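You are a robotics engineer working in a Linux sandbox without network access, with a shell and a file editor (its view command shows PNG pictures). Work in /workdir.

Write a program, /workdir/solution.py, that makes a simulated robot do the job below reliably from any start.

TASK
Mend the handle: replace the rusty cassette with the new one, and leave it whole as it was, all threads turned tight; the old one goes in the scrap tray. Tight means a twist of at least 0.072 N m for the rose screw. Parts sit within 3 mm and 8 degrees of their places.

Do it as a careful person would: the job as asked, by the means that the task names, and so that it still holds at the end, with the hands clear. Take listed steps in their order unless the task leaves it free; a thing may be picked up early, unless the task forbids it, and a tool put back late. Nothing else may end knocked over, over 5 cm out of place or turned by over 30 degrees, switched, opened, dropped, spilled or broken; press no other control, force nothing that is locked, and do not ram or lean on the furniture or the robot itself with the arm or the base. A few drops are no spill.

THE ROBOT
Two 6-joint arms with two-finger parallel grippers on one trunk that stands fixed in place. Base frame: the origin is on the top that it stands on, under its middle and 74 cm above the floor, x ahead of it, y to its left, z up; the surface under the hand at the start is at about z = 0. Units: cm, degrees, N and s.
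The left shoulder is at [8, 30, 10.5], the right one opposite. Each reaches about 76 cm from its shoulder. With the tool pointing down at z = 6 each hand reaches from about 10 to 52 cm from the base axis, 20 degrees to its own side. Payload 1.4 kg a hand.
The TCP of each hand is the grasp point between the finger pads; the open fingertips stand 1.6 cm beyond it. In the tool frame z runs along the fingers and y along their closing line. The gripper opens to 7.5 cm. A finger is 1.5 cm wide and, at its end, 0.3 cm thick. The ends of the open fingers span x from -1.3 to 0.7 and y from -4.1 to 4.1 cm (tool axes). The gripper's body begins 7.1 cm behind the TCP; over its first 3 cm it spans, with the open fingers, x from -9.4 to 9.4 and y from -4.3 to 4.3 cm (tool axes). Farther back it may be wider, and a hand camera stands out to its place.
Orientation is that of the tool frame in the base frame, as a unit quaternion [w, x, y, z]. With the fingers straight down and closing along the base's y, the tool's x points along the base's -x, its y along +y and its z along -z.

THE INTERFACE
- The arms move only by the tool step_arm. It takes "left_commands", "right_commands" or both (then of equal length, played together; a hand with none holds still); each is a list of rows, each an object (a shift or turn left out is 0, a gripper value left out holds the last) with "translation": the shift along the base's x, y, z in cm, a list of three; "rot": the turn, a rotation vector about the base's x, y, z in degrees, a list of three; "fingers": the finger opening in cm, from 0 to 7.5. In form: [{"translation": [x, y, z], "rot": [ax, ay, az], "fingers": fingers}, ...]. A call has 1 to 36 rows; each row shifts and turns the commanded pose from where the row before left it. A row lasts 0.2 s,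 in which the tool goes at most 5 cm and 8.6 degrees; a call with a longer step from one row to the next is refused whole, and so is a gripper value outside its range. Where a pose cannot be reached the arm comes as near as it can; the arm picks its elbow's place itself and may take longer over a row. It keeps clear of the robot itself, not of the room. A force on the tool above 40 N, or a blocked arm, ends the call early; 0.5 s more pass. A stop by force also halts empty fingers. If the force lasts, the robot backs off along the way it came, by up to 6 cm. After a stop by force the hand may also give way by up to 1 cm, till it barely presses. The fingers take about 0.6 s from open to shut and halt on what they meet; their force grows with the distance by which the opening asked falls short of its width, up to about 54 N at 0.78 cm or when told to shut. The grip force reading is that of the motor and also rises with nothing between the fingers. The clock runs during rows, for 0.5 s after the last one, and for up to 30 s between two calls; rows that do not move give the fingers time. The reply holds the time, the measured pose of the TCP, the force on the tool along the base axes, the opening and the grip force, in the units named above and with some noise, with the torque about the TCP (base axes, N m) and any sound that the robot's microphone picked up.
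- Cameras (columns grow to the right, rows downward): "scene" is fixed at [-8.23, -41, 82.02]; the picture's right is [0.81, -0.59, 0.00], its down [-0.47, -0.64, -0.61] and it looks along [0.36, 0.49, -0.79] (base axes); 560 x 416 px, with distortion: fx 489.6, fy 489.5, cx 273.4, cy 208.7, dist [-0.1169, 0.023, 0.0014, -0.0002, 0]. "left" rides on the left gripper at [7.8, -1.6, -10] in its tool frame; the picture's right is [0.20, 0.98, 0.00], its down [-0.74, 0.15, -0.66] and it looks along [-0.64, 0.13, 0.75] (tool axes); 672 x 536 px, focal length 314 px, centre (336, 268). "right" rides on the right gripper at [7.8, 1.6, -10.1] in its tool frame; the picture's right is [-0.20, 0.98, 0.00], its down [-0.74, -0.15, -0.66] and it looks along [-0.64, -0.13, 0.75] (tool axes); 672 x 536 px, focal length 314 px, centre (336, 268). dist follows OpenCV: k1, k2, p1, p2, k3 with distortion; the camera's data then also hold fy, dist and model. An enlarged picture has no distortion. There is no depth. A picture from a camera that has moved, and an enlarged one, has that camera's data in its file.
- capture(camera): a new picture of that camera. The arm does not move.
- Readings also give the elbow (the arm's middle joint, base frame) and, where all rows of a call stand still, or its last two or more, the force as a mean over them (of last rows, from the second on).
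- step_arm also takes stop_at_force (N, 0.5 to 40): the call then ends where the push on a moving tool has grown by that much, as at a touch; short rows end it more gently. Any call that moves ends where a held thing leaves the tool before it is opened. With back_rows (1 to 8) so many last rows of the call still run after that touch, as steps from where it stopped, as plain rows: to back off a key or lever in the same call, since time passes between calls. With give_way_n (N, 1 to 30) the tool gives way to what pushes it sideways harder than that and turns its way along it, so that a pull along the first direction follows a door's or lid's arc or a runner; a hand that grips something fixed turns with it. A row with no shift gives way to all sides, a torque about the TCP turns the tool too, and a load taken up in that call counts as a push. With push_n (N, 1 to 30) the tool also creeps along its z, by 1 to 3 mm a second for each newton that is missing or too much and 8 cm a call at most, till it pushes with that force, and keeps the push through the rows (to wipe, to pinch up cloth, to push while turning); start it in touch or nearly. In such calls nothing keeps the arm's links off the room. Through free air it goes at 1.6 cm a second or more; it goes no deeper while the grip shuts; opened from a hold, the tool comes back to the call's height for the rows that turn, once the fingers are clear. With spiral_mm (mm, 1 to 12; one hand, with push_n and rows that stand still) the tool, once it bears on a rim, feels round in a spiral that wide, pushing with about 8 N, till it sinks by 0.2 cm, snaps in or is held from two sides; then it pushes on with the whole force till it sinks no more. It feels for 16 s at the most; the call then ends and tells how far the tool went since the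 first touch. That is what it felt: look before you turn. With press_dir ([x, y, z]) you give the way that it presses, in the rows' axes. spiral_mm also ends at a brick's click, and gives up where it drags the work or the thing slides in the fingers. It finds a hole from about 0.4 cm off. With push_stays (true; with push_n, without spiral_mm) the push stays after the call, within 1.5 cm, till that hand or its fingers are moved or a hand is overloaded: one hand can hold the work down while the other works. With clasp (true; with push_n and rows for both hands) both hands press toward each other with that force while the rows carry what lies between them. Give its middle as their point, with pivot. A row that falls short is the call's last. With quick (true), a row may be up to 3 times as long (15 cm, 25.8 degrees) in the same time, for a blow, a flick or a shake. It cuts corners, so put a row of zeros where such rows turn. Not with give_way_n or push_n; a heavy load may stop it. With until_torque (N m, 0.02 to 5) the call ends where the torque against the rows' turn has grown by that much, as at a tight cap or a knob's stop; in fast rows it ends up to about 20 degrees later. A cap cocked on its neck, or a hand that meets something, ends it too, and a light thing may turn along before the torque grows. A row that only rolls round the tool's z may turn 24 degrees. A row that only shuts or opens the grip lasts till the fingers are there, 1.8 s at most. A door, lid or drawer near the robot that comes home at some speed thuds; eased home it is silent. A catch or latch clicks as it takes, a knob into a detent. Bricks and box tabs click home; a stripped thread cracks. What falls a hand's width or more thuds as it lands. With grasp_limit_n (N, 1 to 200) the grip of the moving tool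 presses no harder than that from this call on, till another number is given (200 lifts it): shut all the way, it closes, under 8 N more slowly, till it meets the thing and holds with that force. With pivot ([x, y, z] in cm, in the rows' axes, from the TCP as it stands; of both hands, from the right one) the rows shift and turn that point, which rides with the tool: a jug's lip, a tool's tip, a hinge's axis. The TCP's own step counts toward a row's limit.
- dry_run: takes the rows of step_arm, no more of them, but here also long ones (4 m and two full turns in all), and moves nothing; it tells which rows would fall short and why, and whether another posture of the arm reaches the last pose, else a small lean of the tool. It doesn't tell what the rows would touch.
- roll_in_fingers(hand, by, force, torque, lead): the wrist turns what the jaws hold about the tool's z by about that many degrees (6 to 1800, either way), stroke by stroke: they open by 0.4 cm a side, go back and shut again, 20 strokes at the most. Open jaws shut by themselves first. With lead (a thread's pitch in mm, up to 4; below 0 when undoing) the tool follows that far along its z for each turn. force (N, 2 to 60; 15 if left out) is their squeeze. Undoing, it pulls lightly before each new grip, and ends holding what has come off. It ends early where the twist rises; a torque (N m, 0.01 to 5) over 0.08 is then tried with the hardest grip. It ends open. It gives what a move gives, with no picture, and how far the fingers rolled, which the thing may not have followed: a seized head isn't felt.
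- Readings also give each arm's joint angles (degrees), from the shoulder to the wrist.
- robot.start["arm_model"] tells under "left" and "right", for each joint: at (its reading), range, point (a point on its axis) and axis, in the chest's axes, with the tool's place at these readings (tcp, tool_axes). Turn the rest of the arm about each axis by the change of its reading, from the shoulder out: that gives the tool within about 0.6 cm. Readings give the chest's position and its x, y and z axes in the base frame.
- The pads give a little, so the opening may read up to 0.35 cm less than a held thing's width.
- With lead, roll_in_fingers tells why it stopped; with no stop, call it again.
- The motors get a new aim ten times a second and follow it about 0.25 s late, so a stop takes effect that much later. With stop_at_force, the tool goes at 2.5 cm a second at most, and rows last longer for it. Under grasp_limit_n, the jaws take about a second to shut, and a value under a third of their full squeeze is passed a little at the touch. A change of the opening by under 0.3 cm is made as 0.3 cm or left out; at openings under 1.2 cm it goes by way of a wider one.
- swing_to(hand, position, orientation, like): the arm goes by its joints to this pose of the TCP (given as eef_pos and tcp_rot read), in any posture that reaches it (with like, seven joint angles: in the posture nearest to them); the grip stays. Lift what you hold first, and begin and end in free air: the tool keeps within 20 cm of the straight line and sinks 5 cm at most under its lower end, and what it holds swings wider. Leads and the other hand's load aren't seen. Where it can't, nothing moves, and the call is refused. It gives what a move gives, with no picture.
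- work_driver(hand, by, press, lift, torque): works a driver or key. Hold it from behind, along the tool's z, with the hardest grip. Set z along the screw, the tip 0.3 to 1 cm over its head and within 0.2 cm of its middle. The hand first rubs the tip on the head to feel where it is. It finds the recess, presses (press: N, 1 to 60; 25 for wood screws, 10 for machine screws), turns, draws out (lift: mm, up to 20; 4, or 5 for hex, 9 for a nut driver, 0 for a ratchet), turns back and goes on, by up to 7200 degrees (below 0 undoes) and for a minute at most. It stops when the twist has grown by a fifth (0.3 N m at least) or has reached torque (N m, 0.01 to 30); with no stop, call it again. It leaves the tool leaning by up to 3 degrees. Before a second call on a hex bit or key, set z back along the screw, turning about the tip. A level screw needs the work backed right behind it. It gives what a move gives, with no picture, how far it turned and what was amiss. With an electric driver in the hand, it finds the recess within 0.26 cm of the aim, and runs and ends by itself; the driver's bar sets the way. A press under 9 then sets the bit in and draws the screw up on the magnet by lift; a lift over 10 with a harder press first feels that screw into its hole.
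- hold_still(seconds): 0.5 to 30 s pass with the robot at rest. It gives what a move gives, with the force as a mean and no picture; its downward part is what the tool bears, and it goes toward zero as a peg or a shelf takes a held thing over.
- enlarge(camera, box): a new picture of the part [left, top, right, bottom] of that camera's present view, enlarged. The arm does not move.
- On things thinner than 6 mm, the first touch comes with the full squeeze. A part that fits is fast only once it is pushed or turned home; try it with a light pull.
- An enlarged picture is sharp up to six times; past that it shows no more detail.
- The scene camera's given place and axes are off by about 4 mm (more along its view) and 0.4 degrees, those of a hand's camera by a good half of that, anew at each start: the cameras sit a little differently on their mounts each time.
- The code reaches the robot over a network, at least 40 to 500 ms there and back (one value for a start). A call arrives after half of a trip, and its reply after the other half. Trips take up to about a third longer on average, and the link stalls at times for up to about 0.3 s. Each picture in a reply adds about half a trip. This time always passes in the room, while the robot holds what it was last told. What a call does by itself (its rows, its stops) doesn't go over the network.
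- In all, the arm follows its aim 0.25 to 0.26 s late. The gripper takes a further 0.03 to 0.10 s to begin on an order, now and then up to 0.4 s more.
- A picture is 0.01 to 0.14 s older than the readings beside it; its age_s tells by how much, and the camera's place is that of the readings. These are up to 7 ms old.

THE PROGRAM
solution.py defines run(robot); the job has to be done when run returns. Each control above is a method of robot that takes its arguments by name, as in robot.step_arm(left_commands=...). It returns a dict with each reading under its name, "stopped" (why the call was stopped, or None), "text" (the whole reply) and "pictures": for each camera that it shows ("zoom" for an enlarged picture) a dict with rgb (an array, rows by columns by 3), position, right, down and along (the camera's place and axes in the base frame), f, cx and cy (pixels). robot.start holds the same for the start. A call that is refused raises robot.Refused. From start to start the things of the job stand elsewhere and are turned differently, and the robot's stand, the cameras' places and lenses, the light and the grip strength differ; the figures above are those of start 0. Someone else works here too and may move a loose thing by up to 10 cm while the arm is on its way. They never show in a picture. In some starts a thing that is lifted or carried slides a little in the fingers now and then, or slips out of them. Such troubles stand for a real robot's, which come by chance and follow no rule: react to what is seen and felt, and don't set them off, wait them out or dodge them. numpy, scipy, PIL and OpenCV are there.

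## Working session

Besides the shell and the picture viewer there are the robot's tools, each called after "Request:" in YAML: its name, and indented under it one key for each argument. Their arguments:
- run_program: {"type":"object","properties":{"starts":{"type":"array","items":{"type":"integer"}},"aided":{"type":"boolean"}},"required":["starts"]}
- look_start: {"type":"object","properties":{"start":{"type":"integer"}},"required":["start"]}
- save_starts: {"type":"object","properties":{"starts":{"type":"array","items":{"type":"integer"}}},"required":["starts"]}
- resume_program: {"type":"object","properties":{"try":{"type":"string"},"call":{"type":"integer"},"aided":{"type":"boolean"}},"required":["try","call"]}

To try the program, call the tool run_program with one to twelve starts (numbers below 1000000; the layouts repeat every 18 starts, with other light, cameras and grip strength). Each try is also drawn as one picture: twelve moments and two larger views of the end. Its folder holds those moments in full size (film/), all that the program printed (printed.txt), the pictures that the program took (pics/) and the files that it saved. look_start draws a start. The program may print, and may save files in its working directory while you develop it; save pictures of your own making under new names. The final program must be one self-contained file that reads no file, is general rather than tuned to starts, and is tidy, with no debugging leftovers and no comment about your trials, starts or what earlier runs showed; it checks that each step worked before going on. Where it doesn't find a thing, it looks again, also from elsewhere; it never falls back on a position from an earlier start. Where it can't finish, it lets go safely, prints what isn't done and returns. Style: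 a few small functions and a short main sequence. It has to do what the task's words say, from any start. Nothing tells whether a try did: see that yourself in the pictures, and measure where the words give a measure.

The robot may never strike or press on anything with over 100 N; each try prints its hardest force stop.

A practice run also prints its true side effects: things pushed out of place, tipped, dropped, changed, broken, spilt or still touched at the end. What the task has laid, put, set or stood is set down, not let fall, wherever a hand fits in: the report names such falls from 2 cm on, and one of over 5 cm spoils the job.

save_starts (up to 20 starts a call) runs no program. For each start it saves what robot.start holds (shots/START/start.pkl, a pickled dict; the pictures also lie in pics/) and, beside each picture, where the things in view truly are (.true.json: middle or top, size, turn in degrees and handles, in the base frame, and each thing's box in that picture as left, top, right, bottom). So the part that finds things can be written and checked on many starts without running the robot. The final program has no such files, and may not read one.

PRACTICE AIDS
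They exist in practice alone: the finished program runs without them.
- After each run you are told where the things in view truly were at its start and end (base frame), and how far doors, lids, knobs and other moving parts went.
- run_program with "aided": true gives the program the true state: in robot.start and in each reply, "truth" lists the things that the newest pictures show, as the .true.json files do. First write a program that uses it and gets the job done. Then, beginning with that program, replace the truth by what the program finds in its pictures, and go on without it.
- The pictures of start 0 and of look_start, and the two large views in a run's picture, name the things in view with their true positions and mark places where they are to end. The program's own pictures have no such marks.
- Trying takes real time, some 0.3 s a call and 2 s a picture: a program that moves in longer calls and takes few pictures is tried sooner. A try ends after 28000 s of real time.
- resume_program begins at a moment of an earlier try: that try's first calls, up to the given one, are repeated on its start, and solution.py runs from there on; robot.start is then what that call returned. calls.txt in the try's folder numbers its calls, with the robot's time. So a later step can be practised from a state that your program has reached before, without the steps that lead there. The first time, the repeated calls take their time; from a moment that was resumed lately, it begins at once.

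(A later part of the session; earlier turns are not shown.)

Request:
run_program:
  starts: [250,251,252,253,254,255,256,257,258,259,260,261]
  aided: true

```text
start 250: the program ran to its end; ended at 1327 s after 740 calls; force stops 0; side effects: none; picture: runs/093_start250/film.png
truly, at the start (base frame, cm): new cassette middle [38.4, -22.4, 0.5], turned 113.0 degrees; rose cover middle [33.0, 2.5, 4.8], turned -90.0 degrees; door lever middle [33.0, 7.4, 8.1], turned -90.0 degrees; handle scrap top [49.2, 31.5, 0.4], turned -104.0 degrees; scrap tray middle [49.2, 31.5, 1.1], turned -104.0 degrees; cross screwdriver middle [20.4, 26.7, 1.5], turned -63.0 degrees; door handle leaflet middle [60.8, -1.0, 13.3], turned -98.0 degrees
truly, at the end (base frame, cm): rose plate middle [33.0, 2.5, 4.9], turned -90.0 degrees; rose cover middle [33.0, 2.5, 4.8], turned -90.0 degrees; door lever middle [33.0, 7.4, 8.1], turned -90.0 degrees; rusty cassette middle [48.0, 31.6, 0.9], turned -60.0 degrees; handle scrap top [49.2, 31.5, 0.4], turned -104.0 degrees; cross screwdriver middle [20.4, 26.7, 1.5], turned -63.0 degrees; scrap tray middle [49.2, 31.5, 1.1], turned -104.0 degrees
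RESULT ended 1326.5

start 251: the program ran to its end; ended at 1424 s after 738 calls; force stops 0; side effects: none; picture: runs/093_start251/film.png
truly, at the start (base frame, cm): new cassette middle [27.1, -38.9, 0.5], turned 119.0 degrees; rose cover middle [33.0, -17.5, 4.8], turned -90.0 degrees; door lever middle [33.0, -12.6, 8.1], turned -90.0 degrees; handle scrap top [50.7, 11.6, 0.4], turned -58.0 degrees; door handle leaflet middle [61.9, -22.7, 13.3], turned -106.0 degrees; scrap tray middle [50.7, 11.6, 1.1], turned -58.0 degrees; cross screwdriver middle [22.3, 1.5, 1.5], turned -106.0 degrees
truly, at the end (base frame, cm): rose cover middle [33.0, -17.5, 4.8], turned -90.0 degrees; door lever middle [33.0, -12.6, 8.1], turned -90.0 degrees; rusty cassette middle [49.8, 12.1, 0.9], turned -59.0 degrees; handle scrap top [50.7, 11.6, 0.4], turned -58.0 degrees; door handle leaflet middle [61.9, -22.7, 13.3], turned -106.0 degrees; cross screwdriver middle [22.3, 1.5, 1.5], turned -106.0 degrees
RESULT ended 1424.0

start 252: the program ran to its end; ended at 1320 s after 786 calls; force stops 0; side effects: none; picture: runs/093_start252/film.png
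truly, at the start (base frame, cm): rose cover middle [23.0, -12.5, 4.8], turned -90.0 degrees; door lever middle [23.0, -7.6, 8.1], turned -90.0 degrees; handle scrap top [33.6, 15.8, 0.4], turned -76.0 degrees; scrap tray middle [33.6, 15.8, 1.1], turned -76.0 degrees; door handle leaflet middle [54.1, 4.1, 13.3], turned -96.0 degrees; cross screwdriver middle [12.7, 7.0, 1.5], turned -109.0 degrees
truly, at the end (base frame, cm): rose cover middle [23.0, -12.5, 4.8], turned -90.0 degrees; door lever middle [23.0, -7.6, 8.1], turned -90.0 degrees; rusty cassette middle [33.0, 16.4, 0.9], turned -60.0 degrees; handle scrap top [33.6, 15.8, 0.4], turned -76.0 degrees; scrap tray middle [33.6, 15.8, 1.1], turned -76.0 degrees; cross screwdriver middle [12.7, 7.0, 1.5], turned -109.0 degrees
The plate: its screws do not hang right.
The plate: something is in the way down.
RESULT ended 1319.9

start 253: the program ran to its end; ended at 1546 s after 1018 calls; force stops 0; side effects: none; picture: runs/093_start253/film.png
truly, at the start (base frame, cm): new cassette middle [22.5, -20.5, 0.5], turned 69.0 degrees; rose cover middle [28.0, -2.5, 4.8], turned -90.0 degrees; door lever middle [28.0, 2.4, 8.1], turned -90.0 degrees; handle scrap top [38.5, 27.8, 0.4], turned -76.0 degrees; scrap tray middle [38.5, 27.8, 1.1], turned -76.0 degrees; cross screwdriver middle [19.6, 22.6, 1.5], turned -113.0 degrees; door handle leaflet middle [57.5, -4.6, 13.3], turned -97.0 degrees
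truly, at the end (base frame, cm): new cassette middle [28.0, -2.5, 4.0], turned 92.0 degrees; rose plate middle [28.0, -2.5, 4.9], turned 90.0 degrees; rose screw middle [28.0, -4.3, 4.3], turned -118.0 degrees; rose screw middle [28.0, -0.7, 4.3], turned -159.0 degrees; rose cover middle [28.0, -2.5, 4.8], turned -90.0 degrees; door lever middle [28.0, 2.4, 8.1], turned -91.0 degrees; rusty cassette middle [37.4, 27.8, 0.9], turned 0.0 degrees; handle scrap top [38.5, 27.8, 0.4], turned -76.0 degrees; scrap tray middle [38.5, 27.8, 1.1], turned -76.0 degrees; cross screwdriver middle [19.6, 22.6, 1.5], turned -113.0 degrees
The plate: its screws do not hang right.
The plate: a screw has missed its thread.
The lever: it has slid in the fingers.
RESULT ended 1545.9

start 254: the program ran to its end; ended at 826 s after 498 calls; force stops 0; side effects: none; picture: runs/093_start254/film.png
truly, at the start (base frame, cm): new cassette middle [36.4, -33.1, 0.5], turned 167.0 degrees; rose cover middle [33.0, -22.5, 4.8], turned -90.0 degrees; door lever middle [33.0, -17.6, 8.1], turned -90.0 degrees; handle scrap top [49.9, 2.8, 0.4], turned -82.0 degrees; cross screwdriver middle [32.1, 7.4, 1.5], turned -118.0 degrees; door handle leaflet middle [67.3, -19.7, 13.3], turned -91.0 degrees; scrap tray middle [49.9, 2.8, 1.1], turned -82.0 degrees
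truly, at the end (base frame, cm): new cassette middle [33.0, -22.5, 4.0], turned -90.0 degrees; rose plate middle [25.4, -6.6, 2.4], turned -137.0 degrees; rose cover middle [29.0, -15.6, 4.8], turned -60.0 degrees; door lever middle [27.3, -25.5, 2.8], turned -90.0 degrees; rusty cassette middle [50.0, 2.7, 0.9], turned -60.0 degrees; handle scrap top [49.9, 2.8, 0.4], turned -82.0 degrees; cross screwdriver middle [32.1, 7.4, 1.5], turned -118.0 degrees
Not done, as the plate cannot be found: fit the plate, tighten the first screw, tighten the second screw, press on the cover, press on the lever.
RESULT ended 826.2

start 255: the program ran to its end; ended at 1624 s after 1056 calls; force stops 0; side effects: none; picture: runs/093_start255/film.png
truly, at the start (base frame, cm): new cassette middle [31.5, -44.4, 0.5], turned -88.0 degrees; rose cover middle [23.0, -17.5, 4.8], turned -90.0 degrees; door lever middle [23.0, -12.6, 8.1], turned -90.0 degrees; scrap tray middle [31.2, 17.5, 1.1], turned -98.0 degrees; door handle leaflet middle [53.7, -8.4, 13.3], turned -101.0 degrees; cross screwdriver middle [11.0, 10.6, 1.5], turned -94.0 degrees
truly, at the end (base frame, cm): rose cover middle [23.0, -17.5, 4.8], turned -90.0 degrees; door lever middle [23.1, -12.6, 8.1], turned -91.0 degrees; rusty cassette middle [30.4, 18.0, 0.9], turned -29.0 degrees; handle scrap top [31.2, 17.5, 0.4], turned -98.0 degrees; scrap tray middle [31.2, 17.5, 1.1], turned -98.0 degrees; cross screwdriver middle [11.0, 10.6, 1.5], turned -94.0 degrees
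The plate: a screw has missed its thread.
The plate: its screws do not hang right.
The plate: a screw has missed its thread.
The lever: the right hand was stopped on its way.
RESULT ended 1624.4

start 256: the program ran to its end; ended at 1618 s after 1017 calls; force stops 0; side effects: none; picture: runs/093_start256/film.png
truly, at the start (base frame, cm): new cassette middle [13.8, -6.8, 0.5], turned -51.0 degrees; rose cover middle [28.0, -2.5, 4.8], turned -90.0 degrees; door lever middle [28.0, 2.4, 8.1], turned -90.0 degrees; handle scrap top [36.3, 20.9, 0.4], turned -111.0 degrees; scrap tray middle [36.3, 20.9, 1.1], turned -111.0 degrees; cross screwdriver middle [21.3, 31.2, 1.5], turned -109.0 degrees; door handle leaflet middle [57.9, 0.4, 13.3], turned -80.0 degrees
truly, at the end (base frame, cm): new cassette middle [28.0, -2.5, 4.0], turned -90.0 degrees; rose plate middle [28.0, -2.5, 4.9], turned -90.0 degrees; rose screw middle [28.0, -4.3, 4.2], turned -87.0 degrees; rose cover middle [28.0, -2.5, 4.8], turned -88.0 degrees; door lever middle [28.0, 2.4, 8.1], turned -90.0 degrees; rusty cassette middle [35.4, 21.2, 0.9], turned -120.0 degrees; handle scrap top [36.3, 20.9, 0.4], turned -111.0 degrees; cross screwdriver middle [21.3, 31.2, 1.5], turned -109.0 degrees; scrap tray middle [36.3, 20.9, 1.1], turned -111.0 degrees
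The plate: a screw has missed its thread.
The plate: a screw has missed its thread.
The plate: it has slipped out of the fingers.
The plate: its screws do not hang right.
The cover: it is not where it was.
RESULT ended 1618.0

start 257: the program ran to its end; ended at 1127 s after 752 calls; force stops 0; side effects: none; picture: runs/093_start257/film.png
truly, at the start (base frame, cm): new cassette middle [19.7, -23.1, 0.5], turned -162.0 degrees; rose cover middle [33.0, -7.5, 4.8], turned -90.0 degrees; door lever middle [33.0, -2.6, 8.1], turned -90.0 degrees; handle scrap top [46.1, 24.4, 0.4], turned -105.0 degrees; scrap tray middle [46.1, 24.4, 1.1], turned -105.0 degrees; cross screwdriver middle [20.1, 12.4, 1.5], turned -58.0 degrees; door handle leaflet middle [65.0, -11.7, 13.3], turned -97.0 degrees
truly, at the end (base frame, cm): new cassette middle [33.0, -7.5, 4.0], turned -90.0 degrees; rose plate middle [39.4, -12.6, 3.9], turned -112.0 degrees; rose screw middle [40.3, -10.9, 3.3], turned -19.0 degrees; rose screw middle [38.5, -14.1, 3.3], turned -160.0 degrees; rose cover middle [29.0, -0.6, 4.8], turned -90.0 degrees; door lever middle [27.5, -10.7, 2.8], turned -90.0 degrees; rusty cassette middle [45.0, 24.5, 0.9], turned -30.0 degrees; handle scrap top [46.1, 24.4, 0.4], turned -105.0 degrees; scrap tray middle [46.1, 24.4, 1.1], turned -105.0 degrees; cross screwdriver middle [20.1, 12.4, 1.5], turned -58.0 degrees
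Not done, as the screws do not hang rightly in the plate: fit the plate, tighten the first screw, tighten the second screw, press on the cover, press on the lever.
RESULT ended 1127.1

start 258: the program ran to its end; ended at 966 s after 599 calls; force stops 0; side effects: none; picture: runs/093_start258/film.png
truly, at the start (base frame, cm): new cassette middle [45.7, -30.2, 0.5], turned 122.0 degrees; rose cover middle [33.0, -7.5, 4.8], turned -90.0 degrees; door lever middle [33.0, -2.6, 8.1], turned -90.0 degrees; handle scrap top [47.9, 10.0, 0.4], turned -84.0 degrees; cross screwdriver middle [21.7, 20.5, 1.5], turned -128.0 degrees; scrap tray middle [47.9, 10.0, 1.1], turned -84.0 degrees; door handle leaflet middle [68.7, -3.9, 13.3], turned -92.0 degrees
truly, at the end (base frame, cm): new cassette middle [33.0, -7.5, 4.0], turned 90.0 degrees; rose plate middle [39.4, -12.9, 3.9], turned -46.0 degrees; rose screw middle [38.6, -12.7, 4.6], turned 31.0 degrees; rose screw middle [49.3, -11.7, 0.3], turned 112.0 degrees; rose cover middle [29.2, -0.5, 4.8], turned -90.0 degrees; door lever middle [27.4, -10.6, 2.8], turned -90.0 degrees; rusty cassette middle [47.0, 10.6, 0.9], turned -60.0 degrees; handle scrap top [47.9, 10.0, 0.4], turned -84.0 degrees; cross screwdriver middle [21.7, 20.5, 1.5], turned -128.0 degrees
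The plate: the right hand was stopped on its way.
Not done, as the screws do not hang rightly in the plate: fit the plate, tighten the first screw, tighten the second screw, press on the cover, press on the lever.
RESULT ended 965.6

start 259: the program ran to its end; ended at 1348 s after 761 calls; force stops 0; side effects: none; picture: runs/093_start259/film.png
truly, at the start (base frame, cm): new cassette middle [17.6, -20.1, 0.5], turned 5.0 degrees; rose cover middle [33.0, -7.5, 4.8], turned -90.0 degrees; door lever middle [33.0, -2.6, 8.1], turned -90.0 degrees; handle scrap top [45.1, 23.2, 0.4], turned -109.0 degrees; scrap tray middle [45.1, 23.2, 1.1], turned -109.0 degrees; cross screwdriver middle [18.9, 16.7, 1.5], turned -115.0 degrees; door handle leaflet middle [64.3, -7.8, 13.3], turned -86.0 degrees
truly, at the end (base frame, cm): rose cover middle [33.0, -7.5, 4.8], turned -90.0 degrees; door lever middle [33.0, -2.6, 8.1], turned -89.0 degrees; rusty cassette middle [44.3, 23.4, 0.9], turned -60.0 degrees; handle scrap top [45.1, 23.2, 0.4], turned -109.0 degrees; cross screwdriver middle [18.9, 16.7, 1.5], turned -115.0 degrees; scrap tray middle [45.1, 23.2, 1.1], turned -109.0 degrees
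RESULT ended 1348.1

start 260: the program ran to its end; ended at 1027 s after 637 calls; force stops 0; side effects: none; picture: runs/093_start260/film.png
truly, at the start (base frame, cm): new cassette middle [29.6, -14.8, 0.5], turned 86.0 degrees; rose cover middle [28.0, -2.5, 4.8], turned -90.0 degrees; door lever middle [28.0, 2.4, 8.1], turned -90.0 degrees; handle scrap top [40.9, 28.2, 0.4], turned -97.0 degrees; scrap tray middle [40.9, 28.2, 1.1], turned -97.0 degrees; cross screwdriver middle [20.7, 29.5, 1.5], turned -122.0 degrees; door handle leaflet middle [61.0, 2.5, 13.3], turned -98.0 degrees
truly, at the end (base frame, cm): new cassette middle [28.0, -2.5, 4.0], turned 90.0 degrees; rose plate middle [22.0, 11.5, 3.9], turned 33.0 degrees; rose screw middle [20.4, 10.5, 3.3], turned 144.0 degrees; rose screw middle [23.5, 12.7, 3.3], turned 87.0 degrees; rose cover middle [24.1, 4.5, 4.8], turned -90.0 degrees; door lever middle [22.6, -5.5, 2.8], turned -90.0 degrees; rusty cassette middle [39.6, 28.4, 0.9], turned -59.0 degrees; handle scrap top [40.9, 28.2, 0.4], turned -97.0 degrees; cross screwdriver middle [20.7, 29.5, 1.5], turned -122.0 degrees; scrap tray middle [40.9, 28.2, 1.1], turned -97.0 degrees
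The plate: its screws do not hang right.
Not done, as the screws do not hang rightly in the plate: fit the plate, tighten the first screw, tighten the second screw, press on the cover, press on the lever.
RESULT ended 1027.0

start 261: the program ran to its end; ended at 1298 s after 750 calls; force stops 0; side effects: none; picture: runs/093_start261/film.png
truly, at the start (base frame, cm): new cassette middle [31.0, -16.8, 0.5], turned 157.0 degrees; rose cover middle [33.0, -7.5, 4.8], turned -90.0 degrees; door lever middle [33.0, -2.6, 8.1], turned -90.0 degrees; handle scrap top [41.6, 19.9, 0.4], turned -116.0 degrees; scrap tray middle [41.6, 19.9, 1.1], turned -116.0 degrees; cross screwdriver middle [26.9, 26.5, 1.5], turned -66.0 degrees; door handle leaflet middle [61.3, 6.0, 13.3], turned -90.0 degrees
truly, at the end (base frame, cm): new cassette middle [33.0, -7.5, 4.0], turned -90.0 degrees; rose plate middle [33.0, -7.5, 4.9], turned -90.0 degrees; rose screw middle [33.0, -5.7, 4.3], turned 70.0 degrees; rose screw middle [33.0, -9.3, 4.3], turned -132.0 degrees; rose cover middle [33.0, -7.5, 4.8], turned -90.0 degrees; door lever middle [33.1, -2.6, 8.1], turned -91.0 degrees; rusty cassette middle [40.6, 20.2, 0.9], turned -60.0 degrees; handle scrap top [41.6, 19.9, 0.4], turned -116.0 degrees; cross screwdriver middle [26.9, 26.5, 1.5], turned -66.0 degrees; scrap tray middle [41.6, 19.9, 1.1], turned -116.0 degrees
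The new cassette: it has slid in the fingers.
RESULT ended 1297.8
```

```bash
cd /workdir; wc -l src/*.py; ls runs | tail -14
```

```text
  110 src/1_geo.py
  151 src/2_see.py
  277 src/2_shape.py
  277 src/3_hand.py
  662 src/4_job.py
   75 src/dev.py
    8 src/dev_end.py
 1560 total
091_start249
092_start248
093_start250
093_start251
093_start252
093_start253
093_start254
093_start255
093_start256
093_start257
093_start258
093_start259
093_start260
093_start261
```

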